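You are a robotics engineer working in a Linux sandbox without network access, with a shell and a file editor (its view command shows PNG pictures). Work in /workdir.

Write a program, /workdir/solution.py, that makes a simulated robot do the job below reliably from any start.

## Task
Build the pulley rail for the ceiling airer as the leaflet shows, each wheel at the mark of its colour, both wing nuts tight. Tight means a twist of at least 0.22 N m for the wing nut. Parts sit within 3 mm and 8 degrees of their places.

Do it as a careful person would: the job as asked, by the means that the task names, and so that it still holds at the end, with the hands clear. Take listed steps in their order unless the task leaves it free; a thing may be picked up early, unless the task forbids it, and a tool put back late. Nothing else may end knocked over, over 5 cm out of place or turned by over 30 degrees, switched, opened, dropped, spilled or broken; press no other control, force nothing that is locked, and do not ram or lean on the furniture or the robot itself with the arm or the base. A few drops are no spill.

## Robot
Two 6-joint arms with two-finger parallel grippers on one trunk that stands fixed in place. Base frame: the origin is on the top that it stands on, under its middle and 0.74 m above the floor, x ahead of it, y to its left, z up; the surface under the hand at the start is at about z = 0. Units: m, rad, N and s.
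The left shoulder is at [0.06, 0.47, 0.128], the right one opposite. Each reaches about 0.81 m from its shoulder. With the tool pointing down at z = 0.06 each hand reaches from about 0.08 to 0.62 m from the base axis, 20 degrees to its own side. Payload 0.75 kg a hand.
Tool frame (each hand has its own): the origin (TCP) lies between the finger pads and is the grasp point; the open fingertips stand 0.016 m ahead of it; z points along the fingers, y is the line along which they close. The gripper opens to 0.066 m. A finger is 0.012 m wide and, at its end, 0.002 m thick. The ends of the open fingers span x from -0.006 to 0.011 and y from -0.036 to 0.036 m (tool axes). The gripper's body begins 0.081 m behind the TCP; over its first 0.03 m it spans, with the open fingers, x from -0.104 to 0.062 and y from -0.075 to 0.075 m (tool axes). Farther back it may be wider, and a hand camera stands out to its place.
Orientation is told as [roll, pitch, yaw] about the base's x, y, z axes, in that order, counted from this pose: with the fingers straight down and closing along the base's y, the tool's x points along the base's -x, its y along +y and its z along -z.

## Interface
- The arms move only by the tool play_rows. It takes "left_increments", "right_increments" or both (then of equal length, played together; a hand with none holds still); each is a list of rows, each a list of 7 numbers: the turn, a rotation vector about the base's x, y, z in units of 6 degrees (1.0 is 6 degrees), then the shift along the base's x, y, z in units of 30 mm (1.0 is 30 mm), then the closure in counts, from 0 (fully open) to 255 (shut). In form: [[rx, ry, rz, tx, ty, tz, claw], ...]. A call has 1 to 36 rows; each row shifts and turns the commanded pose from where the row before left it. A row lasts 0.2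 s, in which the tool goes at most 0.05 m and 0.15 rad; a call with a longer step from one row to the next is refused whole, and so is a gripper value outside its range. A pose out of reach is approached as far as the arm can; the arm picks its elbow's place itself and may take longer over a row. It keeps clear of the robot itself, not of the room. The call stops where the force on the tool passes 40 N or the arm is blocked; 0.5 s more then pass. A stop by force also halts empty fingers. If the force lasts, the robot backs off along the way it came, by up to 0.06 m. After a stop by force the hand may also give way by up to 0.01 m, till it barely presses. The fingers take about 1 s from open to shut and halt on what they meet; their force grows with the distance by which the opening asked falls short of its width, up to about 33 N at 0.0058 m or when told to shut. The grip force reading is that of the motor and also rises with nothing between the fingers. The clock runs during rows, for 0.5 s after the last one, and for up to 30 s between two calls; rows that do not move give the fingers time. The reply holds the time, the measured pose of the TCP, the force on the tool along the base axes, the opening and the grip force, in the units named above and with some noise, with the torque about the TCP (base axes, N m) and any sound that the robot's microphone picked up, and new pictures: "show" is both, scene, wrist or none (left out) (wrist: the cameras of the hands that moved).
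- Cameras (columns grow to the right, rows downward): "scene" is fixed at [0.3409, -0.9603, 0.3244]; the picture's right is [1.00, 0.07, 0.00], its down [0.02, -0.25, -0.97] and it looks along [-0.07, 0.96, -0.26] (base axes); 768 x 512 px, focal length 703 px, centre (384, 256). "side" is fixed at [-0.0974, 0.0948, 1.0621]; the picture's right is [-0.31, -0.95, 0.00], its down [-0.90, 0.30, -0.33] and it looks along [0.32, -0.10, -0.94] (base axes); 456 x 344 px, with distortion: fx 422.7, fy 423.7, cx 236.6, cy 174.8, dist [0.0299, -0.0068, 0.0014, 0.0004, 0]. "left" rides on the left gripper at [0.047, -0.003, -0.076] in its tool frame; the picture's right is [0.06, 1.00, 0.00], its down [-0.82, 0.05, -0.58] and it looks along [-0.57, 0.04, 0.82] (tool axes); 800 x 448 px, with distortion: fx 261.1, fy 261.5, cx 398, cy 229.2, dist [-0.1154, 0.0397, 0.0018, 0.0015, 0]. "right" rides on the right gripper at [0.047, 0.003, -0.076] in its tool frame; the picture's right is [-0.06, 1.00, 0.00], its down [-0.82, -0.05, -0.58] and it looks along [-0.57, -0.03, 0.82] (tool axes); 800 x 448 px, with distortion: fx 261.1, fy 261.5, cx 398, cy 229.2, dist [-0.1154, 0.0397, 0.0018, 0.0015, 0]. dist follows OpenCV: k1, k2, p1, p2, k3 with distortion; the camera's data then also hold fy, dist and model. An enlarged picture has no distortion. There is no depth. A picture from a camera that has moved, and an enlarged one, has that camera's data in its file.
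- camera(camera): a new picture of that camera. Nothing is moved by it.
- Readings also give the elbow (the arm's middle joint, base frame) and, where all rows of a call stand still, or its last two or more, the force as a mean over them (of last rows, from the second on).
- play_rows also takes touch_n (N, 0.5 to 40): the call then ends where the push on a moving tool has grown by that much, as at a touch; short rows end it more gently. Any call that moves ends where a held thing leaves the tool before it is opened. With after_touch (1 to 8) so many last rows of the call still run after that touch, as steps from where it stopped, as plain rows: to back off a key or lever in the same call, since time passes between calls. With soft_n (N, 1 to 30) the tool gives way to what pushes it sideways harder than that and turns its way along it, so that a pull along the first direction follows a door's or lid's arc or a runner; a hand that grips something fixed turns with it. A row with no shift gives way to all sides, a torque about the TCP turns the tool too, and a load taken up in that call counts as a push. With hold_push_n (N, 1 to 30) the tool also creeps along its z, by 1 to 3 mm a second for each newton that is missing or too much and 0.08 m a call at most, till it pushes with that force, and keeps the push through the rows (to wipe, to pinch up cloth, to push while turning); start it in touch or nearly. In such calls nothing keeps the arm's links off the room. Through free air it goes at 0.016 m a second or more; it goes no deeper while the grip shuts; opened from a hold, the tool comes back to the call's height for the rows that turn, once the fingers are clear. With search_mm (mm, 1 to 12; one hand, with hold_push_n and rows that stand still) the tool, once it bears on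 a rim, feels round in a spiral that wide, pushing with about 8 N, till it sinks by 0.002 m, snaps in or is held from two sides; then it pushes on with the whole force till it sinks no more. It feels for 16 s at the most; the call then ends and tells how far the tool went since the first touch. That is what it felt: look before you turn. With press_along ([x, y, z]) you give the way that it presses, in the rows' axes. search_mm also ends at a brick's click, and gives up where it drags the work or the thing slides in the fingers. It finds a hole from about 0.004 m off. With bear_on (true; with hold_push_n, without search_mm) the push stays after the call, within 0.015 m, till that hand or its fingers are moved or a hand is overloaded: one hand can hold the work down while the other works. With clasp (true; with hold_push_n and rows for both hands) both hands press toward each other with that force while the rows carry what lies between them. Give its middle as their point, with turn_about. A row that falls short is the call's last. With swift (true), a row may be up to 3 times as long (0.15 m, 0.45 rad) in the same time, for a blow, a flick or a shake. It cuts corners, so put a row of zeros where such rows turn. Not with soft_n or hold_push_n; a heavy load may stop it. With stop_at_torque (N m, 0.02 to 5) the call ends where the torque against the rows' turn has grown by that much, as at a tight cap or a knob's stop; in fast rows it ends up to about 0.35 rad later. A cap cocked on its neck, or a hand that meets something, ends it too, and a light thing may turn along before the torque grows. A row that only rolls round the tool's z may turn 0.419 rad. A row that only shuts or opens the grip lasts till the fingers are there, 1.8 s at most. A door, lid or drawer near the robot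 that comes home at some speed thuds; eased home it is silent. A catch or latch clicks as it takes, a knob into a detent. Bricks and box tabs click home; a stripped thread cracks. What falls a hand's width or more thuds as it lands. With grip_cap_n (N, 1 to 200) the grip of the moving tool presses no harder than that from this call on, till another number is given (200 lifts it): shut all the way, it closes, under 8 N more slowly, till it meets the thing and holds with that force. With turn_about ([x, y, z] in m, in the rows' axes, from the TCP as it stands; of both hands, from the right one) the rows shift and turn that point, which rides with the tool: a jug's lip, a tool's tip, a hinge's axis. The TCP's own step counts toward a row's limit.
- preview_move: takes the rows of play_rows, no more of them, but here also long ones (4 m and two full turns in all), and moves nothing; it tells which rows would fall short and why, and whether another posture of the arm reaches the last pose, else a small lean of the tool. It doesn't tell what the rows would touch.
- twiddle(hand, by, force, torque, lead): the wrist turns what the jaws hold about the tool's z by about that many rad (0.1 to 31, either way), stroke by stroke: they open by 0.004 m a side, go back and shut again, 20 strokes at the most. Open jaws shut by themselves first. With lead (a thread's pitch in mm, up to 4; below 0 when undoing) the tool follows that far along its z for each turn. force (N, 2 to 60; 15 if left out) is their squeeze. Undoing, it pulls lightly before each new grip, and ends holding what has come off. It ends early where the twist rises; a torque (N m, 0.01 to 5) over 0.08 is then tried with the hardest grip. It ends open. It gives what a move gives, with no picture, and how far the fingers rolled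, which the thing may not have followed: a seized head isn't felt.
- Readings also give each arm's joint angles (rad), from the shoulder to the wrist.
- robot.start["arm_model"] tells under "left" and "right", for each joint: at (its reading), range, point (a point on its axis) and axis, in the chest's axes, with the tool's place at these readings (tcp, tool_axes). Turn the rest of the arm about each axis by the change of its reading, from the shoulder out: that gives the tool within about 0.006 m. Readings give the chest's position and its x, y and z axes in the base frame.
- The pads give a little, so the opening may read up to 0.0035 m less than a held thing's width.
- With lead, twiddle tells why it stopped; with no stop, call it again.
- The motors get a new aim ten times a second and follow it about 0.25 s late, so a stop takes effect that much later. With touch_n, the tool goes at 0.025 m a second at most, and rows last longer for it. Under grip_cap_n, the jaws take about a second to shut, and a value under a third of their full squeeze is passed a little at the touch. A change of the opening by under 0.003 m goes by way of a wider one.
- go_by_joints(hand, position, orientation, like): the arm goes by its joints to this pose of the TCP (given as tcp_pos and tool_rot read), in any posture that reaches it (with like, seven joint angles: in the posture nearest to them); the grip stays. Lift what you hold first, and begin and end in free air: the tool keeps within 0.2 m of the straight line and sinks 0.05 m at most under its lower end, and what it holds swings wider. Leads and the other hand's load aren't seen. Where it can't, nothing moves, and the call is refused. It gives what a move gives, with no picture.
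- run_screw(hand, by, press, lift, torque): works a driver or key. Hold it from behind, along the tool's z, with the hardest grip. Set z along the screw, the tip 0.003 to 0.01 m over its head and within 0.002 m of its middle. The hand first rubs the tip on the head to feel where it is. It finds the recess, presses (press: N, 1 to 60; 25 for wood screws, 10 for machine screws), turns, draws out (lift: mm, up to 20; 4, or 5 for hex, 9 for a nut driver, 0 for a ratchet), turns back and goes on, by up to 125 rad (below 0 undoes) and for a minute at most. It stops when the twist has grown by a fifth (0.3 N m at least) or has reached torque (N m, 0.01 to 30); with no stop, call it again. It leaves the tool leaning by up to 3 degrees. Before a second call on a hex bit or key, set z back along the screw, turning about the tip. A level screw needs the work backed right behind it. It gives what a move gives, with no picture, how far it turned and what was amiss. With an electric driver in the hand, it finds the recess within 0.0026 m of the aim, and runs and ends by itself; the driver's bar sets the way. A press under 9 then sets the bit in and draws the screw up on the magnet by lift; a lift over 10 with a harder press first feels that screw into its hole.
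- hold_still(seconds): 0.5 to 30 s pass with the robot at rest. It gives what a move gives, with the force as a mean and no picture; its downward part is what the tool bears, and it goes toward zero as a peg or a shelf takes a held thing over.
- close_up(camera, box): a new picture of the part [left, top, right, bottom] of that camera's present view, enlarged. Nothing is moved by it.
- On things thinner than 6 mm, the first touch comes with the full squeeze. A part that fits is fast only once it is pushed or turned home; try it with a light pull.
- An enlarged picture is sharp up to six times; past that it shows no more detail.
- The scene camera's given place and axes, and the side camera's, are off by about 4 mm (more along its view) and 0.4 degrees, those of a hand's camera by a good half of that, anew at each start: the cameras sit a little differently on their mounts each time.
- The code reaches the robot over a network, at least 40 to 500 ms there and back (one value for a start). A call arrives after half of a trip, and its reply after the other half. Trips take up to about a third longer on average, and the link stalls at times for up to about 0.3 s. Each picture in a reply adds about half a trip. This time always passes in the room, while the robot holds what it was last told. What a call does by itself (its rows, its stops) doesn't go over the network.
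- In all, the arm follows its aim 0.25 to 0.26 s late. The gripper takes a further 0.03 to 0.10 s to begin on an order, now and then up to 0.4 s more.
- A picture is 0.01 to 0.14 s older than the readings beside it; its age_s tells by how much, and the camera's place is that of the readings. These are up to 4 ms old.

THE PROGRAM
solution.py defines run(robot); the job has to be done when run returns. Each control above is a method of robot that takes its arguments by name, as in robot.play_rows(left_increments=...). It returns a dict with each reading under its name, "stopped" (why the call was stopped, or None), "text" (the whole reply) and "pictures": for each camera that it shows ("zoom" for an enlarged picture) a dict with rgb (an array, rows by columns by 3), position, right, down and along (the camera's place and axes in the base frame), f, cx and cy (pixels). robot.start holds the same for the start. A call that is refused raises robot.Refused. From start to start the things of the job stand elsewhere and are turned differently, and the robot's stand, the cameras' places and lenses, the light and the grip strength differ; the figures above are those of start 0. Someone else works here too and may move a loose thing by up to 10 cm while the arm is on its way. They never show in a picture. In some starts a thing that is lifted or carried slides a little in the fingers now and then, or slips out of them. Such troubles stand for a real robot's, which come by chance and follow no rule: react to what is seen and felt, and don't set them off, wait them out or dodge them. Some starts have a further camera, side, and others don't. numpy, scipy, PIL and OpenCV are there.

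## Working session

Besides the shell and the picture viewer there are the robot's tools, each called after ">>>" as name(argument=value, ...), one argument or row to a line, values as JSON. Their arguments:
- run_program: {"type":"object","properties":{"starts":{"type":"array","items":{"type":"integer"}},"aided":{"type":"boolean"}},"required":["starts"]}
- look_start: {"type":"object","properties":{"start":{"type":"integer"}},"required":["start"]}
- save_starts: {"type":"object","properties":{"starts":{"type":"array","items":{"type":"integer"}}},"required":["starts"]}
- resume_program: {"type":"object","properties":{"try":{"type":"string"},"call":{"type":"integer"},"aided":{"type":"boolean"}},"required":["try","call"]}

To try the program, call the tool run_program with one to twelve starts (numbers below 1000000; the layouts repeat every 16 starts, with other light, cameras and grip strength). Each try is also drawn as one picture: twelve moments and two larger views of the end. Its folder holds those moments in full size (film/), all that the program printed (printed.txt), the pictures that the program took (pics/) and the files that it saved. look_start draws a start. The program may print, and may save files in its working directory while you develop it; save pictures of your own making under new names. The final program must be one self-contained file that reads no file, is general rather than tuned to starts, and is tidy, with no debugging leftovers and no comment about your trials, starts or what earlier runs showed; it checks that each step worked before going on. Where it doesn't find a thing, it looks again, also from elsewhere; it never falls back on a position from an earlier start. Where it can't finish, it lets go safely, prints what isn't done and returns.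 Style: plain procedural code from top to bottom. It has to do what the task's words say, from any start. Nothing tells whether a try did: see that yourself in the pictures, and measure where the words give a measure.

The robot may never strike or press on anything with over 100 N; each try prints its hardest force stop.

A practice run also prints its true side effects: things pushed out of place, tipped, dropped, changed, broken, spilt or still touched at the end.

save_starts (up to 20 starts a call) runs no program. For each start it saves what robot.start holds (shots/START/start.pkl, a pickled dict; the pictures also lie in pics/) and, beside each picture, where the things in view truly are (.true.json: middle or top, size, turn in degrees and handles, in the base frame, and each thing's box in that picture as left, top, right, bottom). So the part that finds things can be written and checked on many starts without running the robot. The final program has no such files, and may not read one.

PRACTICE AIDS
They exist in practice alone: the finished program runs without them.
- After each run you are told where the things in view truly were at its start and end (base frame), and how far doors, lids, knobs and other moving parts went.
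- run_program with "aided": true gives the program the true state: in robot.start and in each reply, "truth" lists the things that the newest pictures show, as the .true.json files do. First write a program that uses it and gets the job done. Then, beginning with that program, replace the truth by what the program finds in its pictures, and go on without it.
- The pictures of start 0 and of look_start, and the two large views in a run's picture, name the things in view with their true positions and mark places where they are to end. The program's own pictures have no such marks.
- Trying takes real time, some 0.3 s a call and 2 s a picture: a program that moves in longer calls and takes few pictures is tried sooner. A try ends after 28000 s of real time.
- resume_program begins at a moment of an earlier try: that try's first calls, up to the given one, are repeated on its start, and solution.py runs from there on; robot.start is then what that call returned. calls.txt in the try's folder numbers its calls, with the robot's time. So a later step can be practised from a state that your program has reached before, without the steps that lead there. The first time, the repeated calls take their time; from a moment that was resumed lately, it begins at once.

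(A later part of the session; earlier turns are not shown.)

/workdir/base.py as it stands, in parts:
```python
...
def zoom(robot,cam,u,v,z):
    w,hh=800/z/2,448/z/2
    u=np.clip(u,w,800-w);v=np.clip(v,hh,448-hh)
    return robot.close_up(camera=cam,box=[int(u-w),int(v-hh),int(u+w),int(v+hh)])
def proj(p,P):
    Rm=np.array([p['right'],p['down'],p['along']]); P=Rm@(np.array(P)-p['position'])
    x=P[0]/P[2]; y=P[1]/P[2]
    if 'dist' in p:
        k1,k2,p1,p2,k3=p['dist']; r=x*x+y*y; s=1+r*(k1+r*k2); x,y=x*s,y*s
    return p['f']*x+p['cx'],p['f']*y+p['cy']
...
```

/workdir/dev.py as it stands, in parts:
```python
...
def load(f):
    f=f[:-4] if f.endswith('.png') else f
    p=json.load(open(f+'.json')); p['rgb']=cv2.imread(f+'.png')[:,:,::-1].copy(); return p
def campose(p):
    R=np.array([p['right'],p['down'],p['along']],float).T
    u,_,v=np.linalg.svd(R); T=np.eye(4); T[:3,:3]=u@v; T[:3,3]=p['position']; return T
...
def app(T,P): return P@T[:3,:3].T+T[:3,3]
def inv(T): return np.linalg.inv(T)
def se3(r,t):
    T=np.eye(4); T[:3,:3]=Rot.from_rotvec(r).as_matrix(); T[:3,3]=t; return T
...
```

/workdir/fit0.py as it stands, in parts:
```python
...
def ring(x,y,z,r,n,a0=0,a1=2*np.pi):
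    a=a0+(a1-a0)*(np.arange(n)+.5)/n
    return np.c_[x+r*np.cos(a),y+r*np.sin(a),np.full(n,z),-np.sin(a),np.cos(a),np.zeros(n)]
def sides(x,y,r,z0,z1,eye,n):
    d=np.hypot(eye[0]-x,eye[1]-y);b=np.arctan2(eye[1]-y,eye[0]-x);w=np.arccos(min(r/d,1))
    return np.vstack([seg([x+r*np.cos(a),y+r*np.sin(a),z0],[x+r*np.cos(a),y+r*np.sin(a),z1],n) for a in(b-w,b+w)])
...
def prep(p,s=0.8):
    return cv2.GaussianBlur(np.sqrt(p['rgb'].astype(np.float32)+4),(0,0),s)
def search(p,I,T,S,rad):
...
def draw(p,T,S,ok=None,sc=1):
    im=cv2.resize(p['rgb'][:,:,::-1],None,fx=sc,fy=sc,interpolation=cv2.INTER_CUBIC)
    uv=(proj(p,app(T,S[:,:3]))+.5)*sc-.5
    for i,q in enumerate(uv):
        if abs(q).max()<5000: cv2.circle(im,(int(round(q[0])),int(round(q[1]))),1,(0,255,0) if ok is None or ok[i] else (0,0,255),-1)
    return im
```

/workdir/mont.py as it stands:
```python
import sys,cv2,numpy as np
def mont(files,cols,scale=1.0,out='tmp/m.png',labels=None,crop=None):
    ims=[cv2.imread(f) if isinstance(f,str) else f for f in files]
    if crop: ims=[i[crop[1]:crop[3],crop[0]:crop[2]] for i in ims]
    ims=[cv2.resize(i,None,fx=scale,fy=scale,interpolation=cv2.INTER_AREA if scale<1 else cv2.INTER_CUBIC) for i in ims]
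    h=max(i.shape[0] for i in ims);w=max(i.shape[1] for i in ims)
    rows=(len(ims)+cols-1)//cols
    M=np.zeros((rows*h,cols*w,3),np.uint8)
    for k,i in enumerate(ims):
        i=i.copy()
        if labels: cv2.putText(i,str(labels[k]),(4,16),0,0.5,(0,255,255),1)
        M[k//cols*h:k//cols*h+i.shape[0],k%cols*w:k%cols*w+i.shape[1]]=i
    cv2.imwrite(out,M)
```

>>> run_program(
  starts=[1],
)

```text
start 1: the program ran to its end; ended at 111 s after 90 calls; force stops 0; side effects: none; picture: runs/005_start1/film.png
truly, at the start (base frame, m): steel pulley rail middle [0.302, -0.05, 0.02], turned -90.0 degrees; white guide roller middle [0.363, -0.133, 0.009], turned 99.0 degrees; white guide roller middle [0.298, -0.393, 0.009], turned -27.0 degrees; white guide roller middle [0.182, -0.419, 0.009], turned 0.0 degrees; brass bush middle [0.41, 0.271, 0.009], turned 137.0 degrees; red pulley wheel middle [0.395, 0.188, 0.007], turned -135.0 degrees; brass bush middle [0.235, -0.004, 0.009], turned 63.0 degrees; yellow pulley wheel middle [0.211, 0.19, 0.007], turned 32.0 degrees; brass bush middle [0.21, 0.057, 0.009], turned 31.0 degrees; green pulley wheel middle [0.324, 0.276, 0.007], turned -74.0 degrees; brass bush middle [0.365, -0.063, 0.009], turned -137.0 degrees; blue pulley wheel middle [0.122, 0.17, 0.007], turned 13.0 degrees; teal cover plate middle [0.43, -0.05, 0.014], turned -90.0 degrees; black spacer middle [0.217, -0.082, 0.009], turned -87.0 degrees; orange fibre washer middle [0.43, -0.268, 0.016], turned -90.0 degrees; black spacer middle [0.238, -0.278, 0.009], turned 168.0 degrees
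truly, at the end (base frame, m): steel pulley rail middle [0.302, -0.05, 0.02], turned -90.0 degrees; white guide roller middle [0.363, -0.133, 0.009], turned 99.0 degrees; white guide roller middle [0.299, -0.394, 0.009], turned -26.0 degrees; white guide roller middle [0.182, -0.419, 0.009], turned 0.0 degrees; brass bush middle [0.41, 0.271, 0.009], turned 137.0 degrees; red pulley wheel middle [0.395, 0.188, 0.007], turned -135.0 degrees; brass bush middle [0.235, -0.004, 0.009], turned 63.0 degrees; yellow pulley wheel middle [0.21, 0.182, 0.007], turned 31.0 degrees; brass bush middle [0.211, 0.048, 0.009], turned 34.0 degrees; green pulley wheel middle [0.324, 0.276, 0.007], turned -74.0 degrees; brass bush middle [0.365, -0.063, 0.009], turned -137.0 degrees; blue pulley wheel middle [0.122, 0.17, 0.007], turned 13.0 degrees; teal cover plate middle [0.431, -0.051, 0.014], turned -90.0 degrees; black spacer middle [0.217, -0.082, 0.009], turned -87.0 degrees; orange fibre washer middle [0.452, -0.255, 0.007], turned -5.0 degrees; black spacer middle [0.239, -0.28, 0.009], turned 170.0 degrees
left 255 0.0428 12.8 [0.2178, 0.1853, 0.0259] None
left 0 0.0655 0.0 [0.2169, 0.1827, 0.0305] None
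left 255 0.013 13.8 [0.2164, 0.0539, 0.0321] None
left 0 0.0659 0.1 [0.2161, 0.0531, 0.0349] None
right 255 0.0188 13.0 [0.2414, -0.2769, 0.0244] None
right 0 0.0659 0.0 [0.2425, -0.2774, 0.029] None
right 255 0.0133 14.0 [0.302, -0.3934, 0.0281] None
right 0 0.0661 0.1 [0.3013, -0.3922, 0.0276] None
right 255 0.023 13.3 [0.4343, -0.268, 0.0294] None
right 0 0.0657 0.1 [0.4342, -0.2674, 0.0391] None
right 50 0.0525 0.2 [0.2151, -0.1324, 0.0904] None
right 100 0.0396 0.1 [0.2151, -0.1322, 0.0907] None
right 150 0.0278 0.1 [0.2152, -0.1321, 0.0909] None
right 200 0.0147 0.0 [0.2153, -0.1318, 0.091] None
right 255 0.0 21.9 [0.2153, -0.1316, 0.0912] None
```

```bash
cd /workdir; ls runs/005*/pics | grep png | sed 's/.png//' | tr '\n' ' '; python3 -c "
from mont import *
import glob
fs=sorted(glob.glob('runs/005_start1/pics/*zoom.png'))
mont(fs,4,0.6,'tmp/m1.png',[f[-12:-9] for f in fs])
"
```

```text
000_left 000_right 000_scene 000_side 002_left 003_zoom 007_left 008_zoom 011_zoom 012_left 013_zoom 014_zoom 020_left 021_zoom 025_left 026_zoom 029_zoom 030_left 031_zoom 032_zoom 039_right 041_zoom 044_right 045_zoom 048_zoom 049_right 050_zoom 051_zoom 057_right 058_zoom 062_right 063_zoom 066_zoom 067_right 068_zoom 069_zoom 075_right 076_zoom 080_right 081_zoom 083_zoom 085_right 086_zoom 087_zoom 092_right 095_right 096_zoom 099_right 101_zoom 103_right 104_right 105_right 106_right 108_right 
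```

View /workdir/tmp/m1.png

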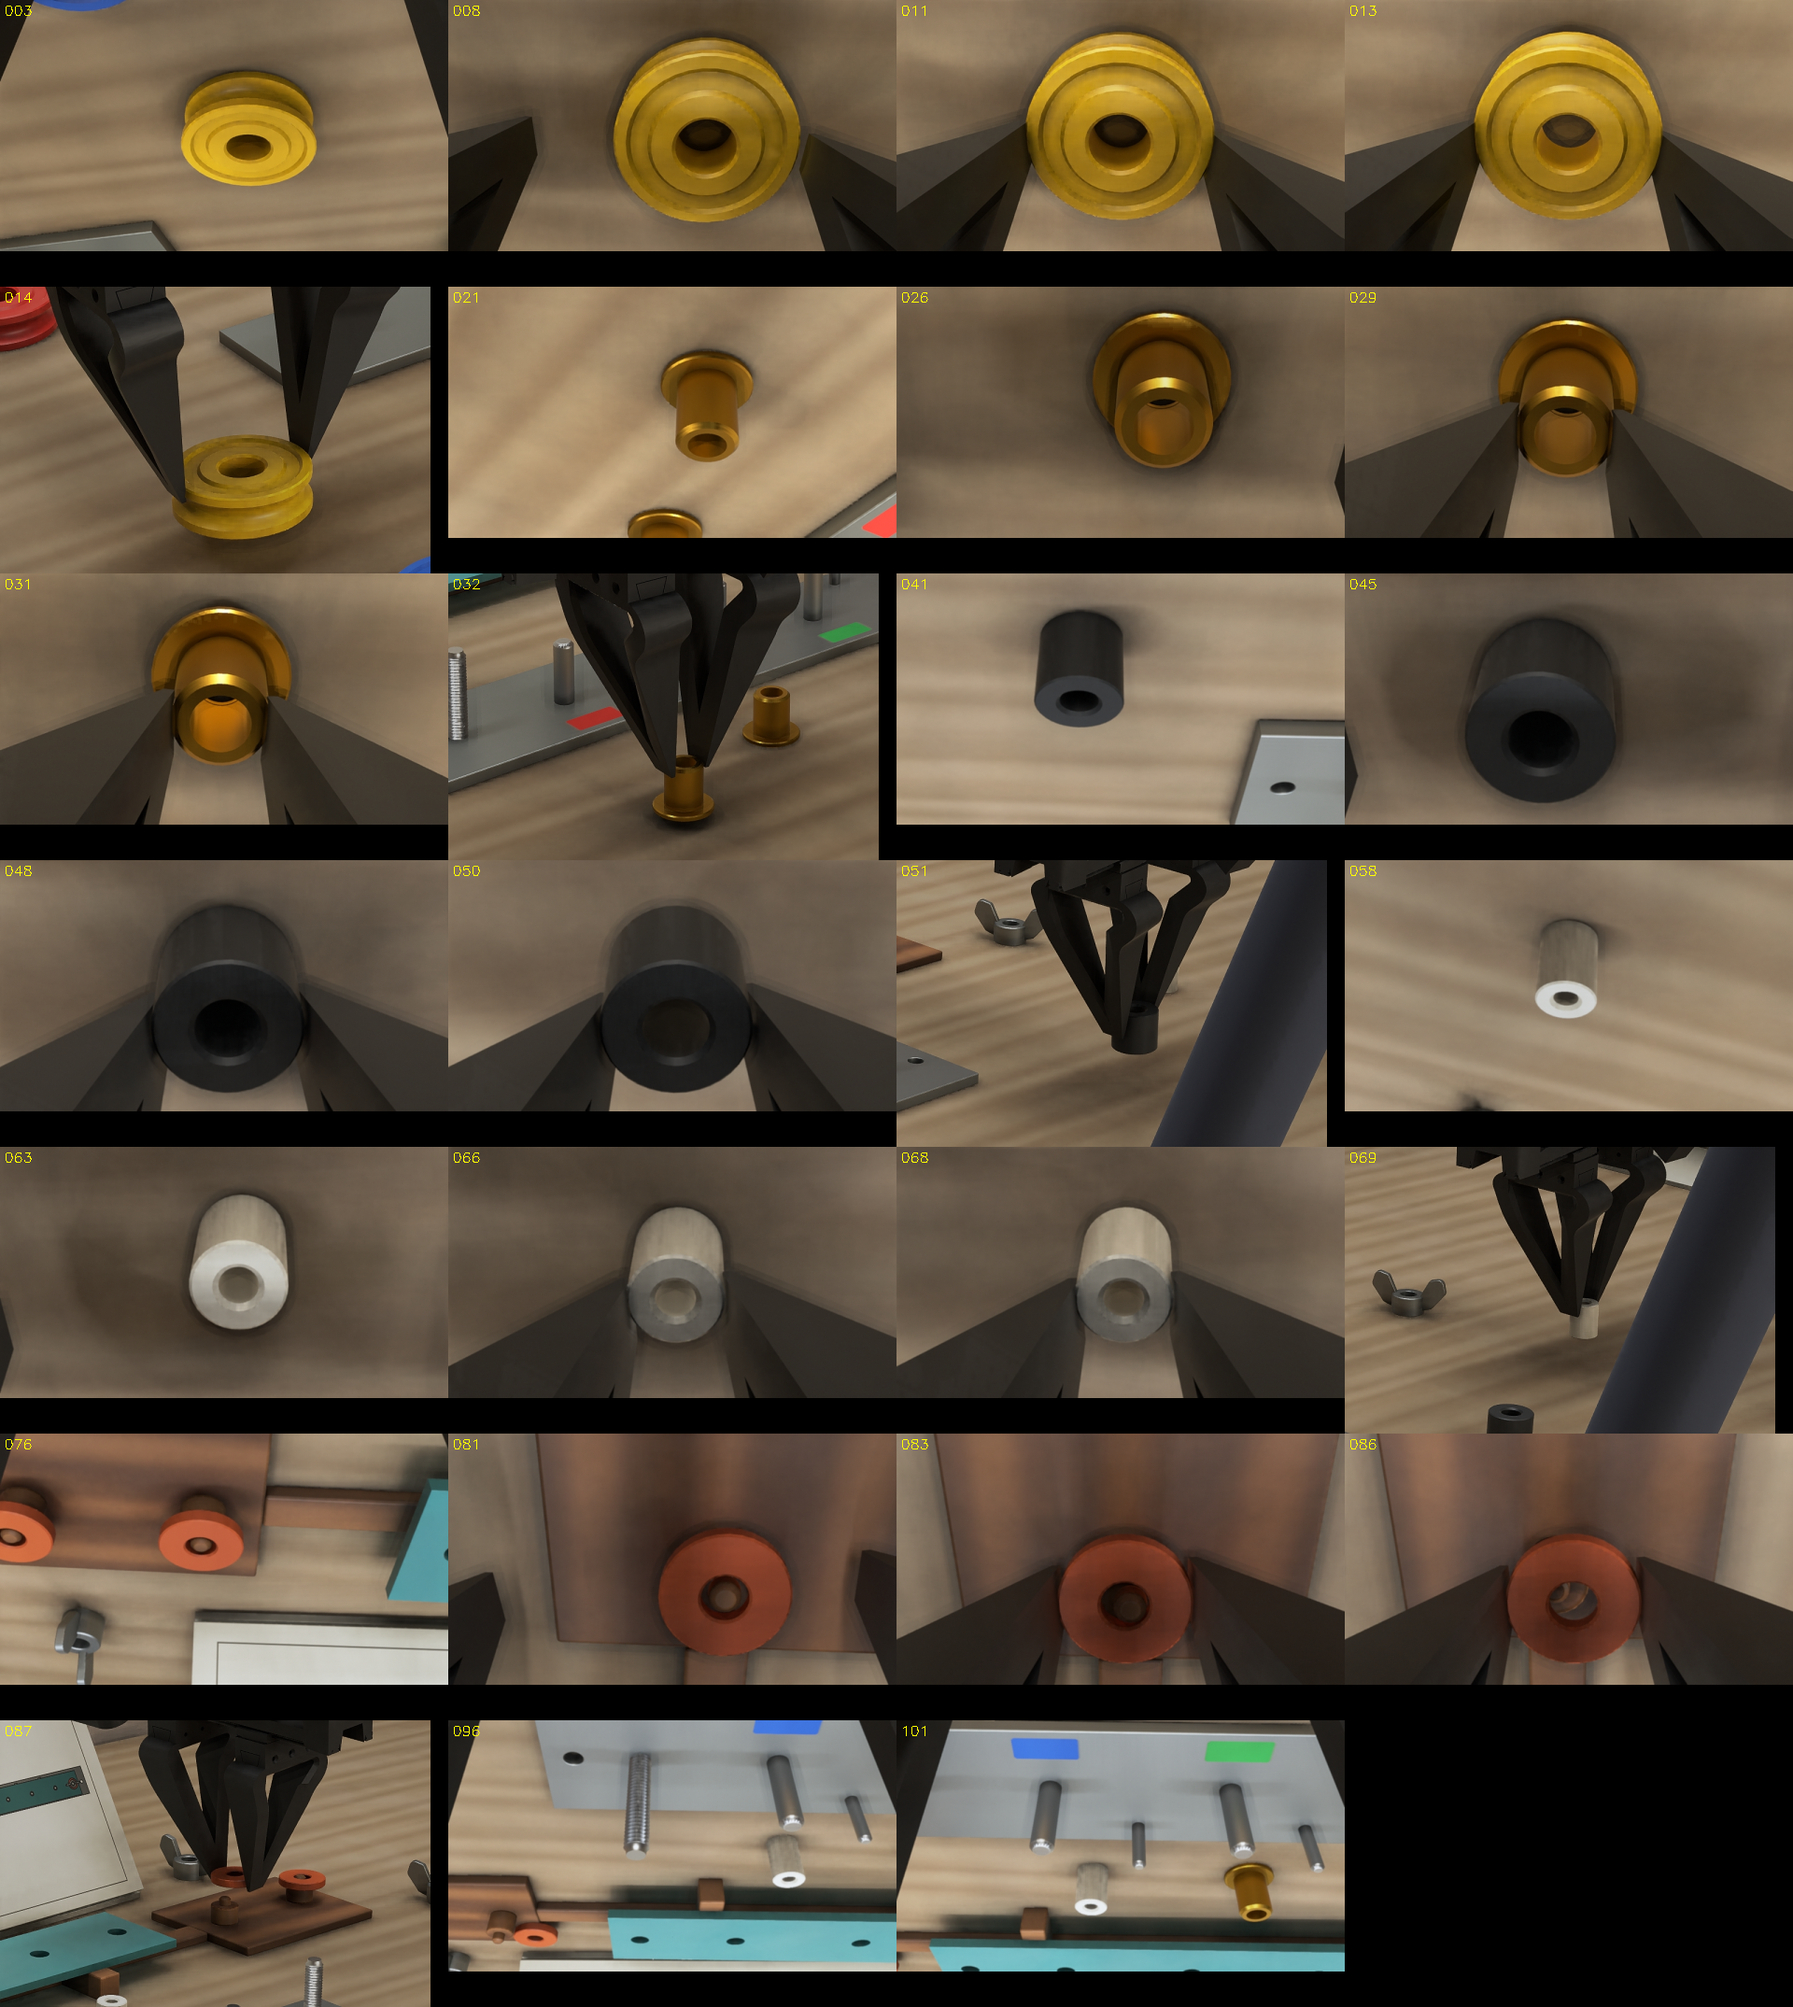

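```bash
cd /workdir; cat > t4.py <<'E'
from fit0 import *
import sys
def halves(r,z,eye,which,n=24,w=1.45):
    b=np.arctan2(eye[1],eye[0])
    if which=='near': return ring(0,0,z,r,n,b-w,b+w)
    if which=='far': return ring(0,0,z,r,n,b+np.pi-w,b+np.pi+w)
    return ring(0,0,z,r,2*n)
def tube(g,eye):
    R,H,c,r,k=g['R'],g['H'],g['c'],g['r'],g['k']
    return [halves(R,H-c,eye,'far'),halves(R,c,eye,'near',w=1.3),sides(0,0,R,.001,H-.001,eye,8),halves(R-g['c2'],H-g['c3'],eye,'near',w=1.2),halves(r,H-g['kz'],eye,'all',16),halves(k,H,eye,'all',16)]
def bush(g,eye):
    R,H,c,r,k=g['R'],g['H'],g['c'],g['r'],g['k']
    return [halves(R,H-c,eye,'far',w=1.),halves(g['F'],g['f0'],eye,'near',w=1.3),halves(g['F']-g['fc'],g['f1'],eye,'near',w=1.2),sides(0,0,R,.01,H-.001,eye,6),halves(R,H-c,eye,'near',w=1.2),halves(R-g['c2'],H,eye,'all',16),halves(r,H-g['kz'],eye,'all',16),halves(R,g['f1'],eye,'near',w=1.2)]
def wheel(g,eye):
    R,H,c,r,k=g['R'],g['H'],g['c'],g['r'],g['k']
    return [halves(R,H-c,eye,'far',w=1.5),halves(R,g['f0'],eye,'near',w=1.2),halves(R-g['c2'],H,eye,'near',w=1.2),halves(r,H-g['kz'],eye,'all',16),halves(k,H,eye,'all',16),halves(g['r1'],H,eye,'near',16),halves(g['r2'],H,eye,'far',16)]
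d='runs/005_start1/pics/'; d4='runs/004_start1/pics/'; d7='runs/004_start17/pics/'
CF={'spacer':(tube,dict(R=10,H=18,c=.4,c2=.3,c3=.3,r=4.3,k=5.2,kz=.8),[(d+'041',240,140,1),(d+'045',190,280,1),(d+'050',400,292,1),(d4+'035',427,310,1)]),
'roller':(tube,dict(R=7,H=17,c=.4,c2=.3,c3=.3,r=2.8,k=3.7,kz=.8),[(d+'058',395,248,1),(d+'063',427,246,1),(d+'068',407,269,1),(d4+'040',450,291,1)]),
'washer':(tube,dict(R=12,H=4,c=.4,c2=.3,c3=.3,r=4.3,k=5.,kz=.6),[(d+'076',359,200,1),(d+'081',493,290,1),(d+'086',408,300,1),(d4+'045',385,272,1)]),
'bush':(bush,dict(R=7,H=18,c=1,c2=1,r=4.3,k=5,kz=.2,F=11,f0=.3,f1=2,fc=.3),[(d+'021',461,282,1),(d+'026',476,243,1),(d+'031',394,262,1),(d4+'030',453,303,1)]),
'wheel':(wheel,dict(R=22,H=14,c=.6,c2=.6,r=7.3,k=8,kz=.6,f0=.6,r1=18.5,r2=13),[(d+'003',444,261,1),(d+'008',460,256,1),(d+'013',398,252,1),(d4+'025',430,331,1)])}
CF['spacer'][2][0]=(d+'041',326,212,1)
CF['spacer'][2][1]=(d+'045',348,294,1)
TP={'spacer':[(.238,-.278)]*4,'roller':[(.298,-.393)]*4,'washer':[(.43,-.268)]*4,'bush':[(.21,.057)]*4,'wheel':[(.211,.19)]*4}
ims=[]
for name,(fn,g,views) in CF.items():
    g={k:v/1e3 for k,v in g.items()}; V=[]
    for i,(f,u,v,_) in enumerate(views):
        p=load(f+'_zoom'); C=campose(p); I=prep(p,1.0)
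        z=g['H']+(.025 if i==2 else 0)-(0.0 if name!='washer' else -.014)
        ray=C[:3,:3]@np.array([(u-p['cx'])/p['f'],(v-p['cy'])/p['f'],1]); P=C[:3,3]+ray*(z-C[2,3])/ray[2]
        T=inv(C)@se3([0,0,0],P-[0,0,g['H']])
        for rad in(16,12,8,6,4,3,3):
            S=fn(g,inv(T)[:3,3]); S=np.vstack(S if rad<5 else S[:3]); q,n,ok,b=search(p,I,T,S,rad)
            r=least_squares(lambda x:np.r_[((proj(p,app(T@se3(x[:3],x[3:]),S[ok,:3]))-q[ok])*n[ok]).sum(1),x[:3]/.03],np.zeros(6),loss='cauchy',f_scale=rad/3,x_scale=[1,1,1,.01,.01,.01])
            T=T@se3(r.x[:3],r.x[3:])
        V.append([p,I,T])
    keys=[k for k in g if k not in('R','H','F')]; g0=dict(g)
    for rad in(4,3,3,2):
        Cs=[search(p,I,T,np.vstack(fn(g,inv(T)[:3,3])),rad) for p,I,T in V]
        def res(x):
            gg={**g,**dict(zip(keys,x))}; o=[(x[:len(keys)]-[g0[k] for k in keys])/.001]
            for j,((p,I,T),(q,n,ok,b)) in enumerate(zip(V,Cs)):
                y=x[len(keys)+6*j:][:6]; S=np.vstack(fn(gg,inv(T)[:3,3]))
                o+=[((proj(p,app(T@se3(y[:3],y[3:]),S[ok,:3]))-q[ok])*n[ok]).sum(1),y[:3]/.05]
            return np.concatenate(o)
        r=least_squares(res,np.r_[[g[k] for k in keys],np.zeros(6*len(V))],loss='cauchy',f_scale=.7,x_scale=np.r_[[1e-3]*len(keys),[.1,.1,.1,1e-3,1e-3,1e-3]*len(V)],max_nfev=20)
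        g.update(zip(keys,r.x))
        for j,v in enumerate(V): y=r.x[len(keys)+6*j:][:6]; v[2]=v[2]@se3(y[:3],y[3:])
    print(name,{k:round(float(v)*1e3,2) for k,v in g.items()},(abs(r.fun)<1).mean().round(2))
    for p,I,T in V:
        print('   axis',np.degrees((campose(p)@T)[:2,2]).round(1),'pos',((campose(p)@T)[:3,3]*1e3).round(1))
        im=draw(p,T,np.vstack(fn(g,inv(T)[:3,3]))); c=proj(p,app(T,np.array([0,0,g['H']/2]))).astype(int)
        im=cv2.copyMakeBorder(im,200,200,200,200,0); ims.append(im[c[1]+20:c[1]+380,c[0]+20:c[0]+380])
mont(ims,5,1,'tmp/m1.png')
E
python3 t4.py
```

```text
spacer {'R': 10.0, 'H': 18.0, 'c': 0.43, 'c2': 0.38, 'c3': 0.07, 'r': 4.39, 'k': 5.21, 'kz': 0.82} 0.95
   axis [ 0.8 -0.5] pos [ 222.2 -285.2    2.8]
   axis [ 3.4 -2.1] pos [ 236.4 -278.3   -0.9]
   axis [4.7 0.9] pos [ 229.2 -284.4   15.8]
   axis [ 3.6 -2.2] pos [ 234.9 -277.4   -1.7]
roller {'R': 7.0, 'H': 17.0, 'c': 0.22, 'c2': 0.05, 'c3': 0.61, 'r': 2.84, 'k': 3.7, 'kz': 0.78} 0.91
   axis [ 3.1 -2.7] pos [ 301.2 -392.5   -6.1]
   axis [ 2.2 -3.2] pos [ 299.1 -389.8   -4.3]
   axis [9.9 2.7] pos [ 289.1 -395.6    9.6]
   axis [ 2.2 -3.4] pos [ 298.5 -387.7   -4.9]
washer {'R': 12.0, 'H': 4.0, 'c': 0.25, 'c2': 0.59, 'c3': 0.95, 'r': 4.36, 'k': 4.85, 'kz': 0.58} 0.9
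   axis [ 2.4 -2.7] pos [ 430.2 -274.8    8.6]
   axis [ 1.8 -2. ] pos [ 426.7 -265.1   13.5]
   axis [ 6.3 -4.2] pos [ 425.5 -273.    30.6]
   axis [ 3.8 -4. ] pos [ 429.6 -267.2   13.7]
bush {'R': 7.0, 'H': 18.0, 'c': 1.29, 'c2': 0.93, 'r': 4.45, 'k': 5.0, 'kz': 1.07, 'F': 11.0, 'f0': -1.03, 'f1': -0.58, 'fc': 0.48} 0.76
   axis [-25.   33.2] pos [203.1  78.   25.4]
   axis [-7.8 -2.1] pos [213.8  58.8   4.8]
   axis [ -2.5 -16.8] pos [208.4  67.8   9.6]
   axis [-7.6 -2. ] pos [213.7  59.1   5.3]
wheel {'R': 22.0, 'H': 14.0, 'c': 0.48, 'c2': -0.15, 'r': 7.26, 'k': 8.1, 'kz': 0.73, 'f0': 0.55, 'r1': 19.0, 'r2': 13.03} 0.89
   axis [-0.7 -0.7] pos [217.5 196.4   0.1]
   axis [ 0.2 -0.8] pos [215.2 192.3   0.1]
   axis [-1.6 -6.4] pos [206.  197.8  17.2]
   axis [ 0.1 -0.9] pos [215.3 193.1   0.2]
```

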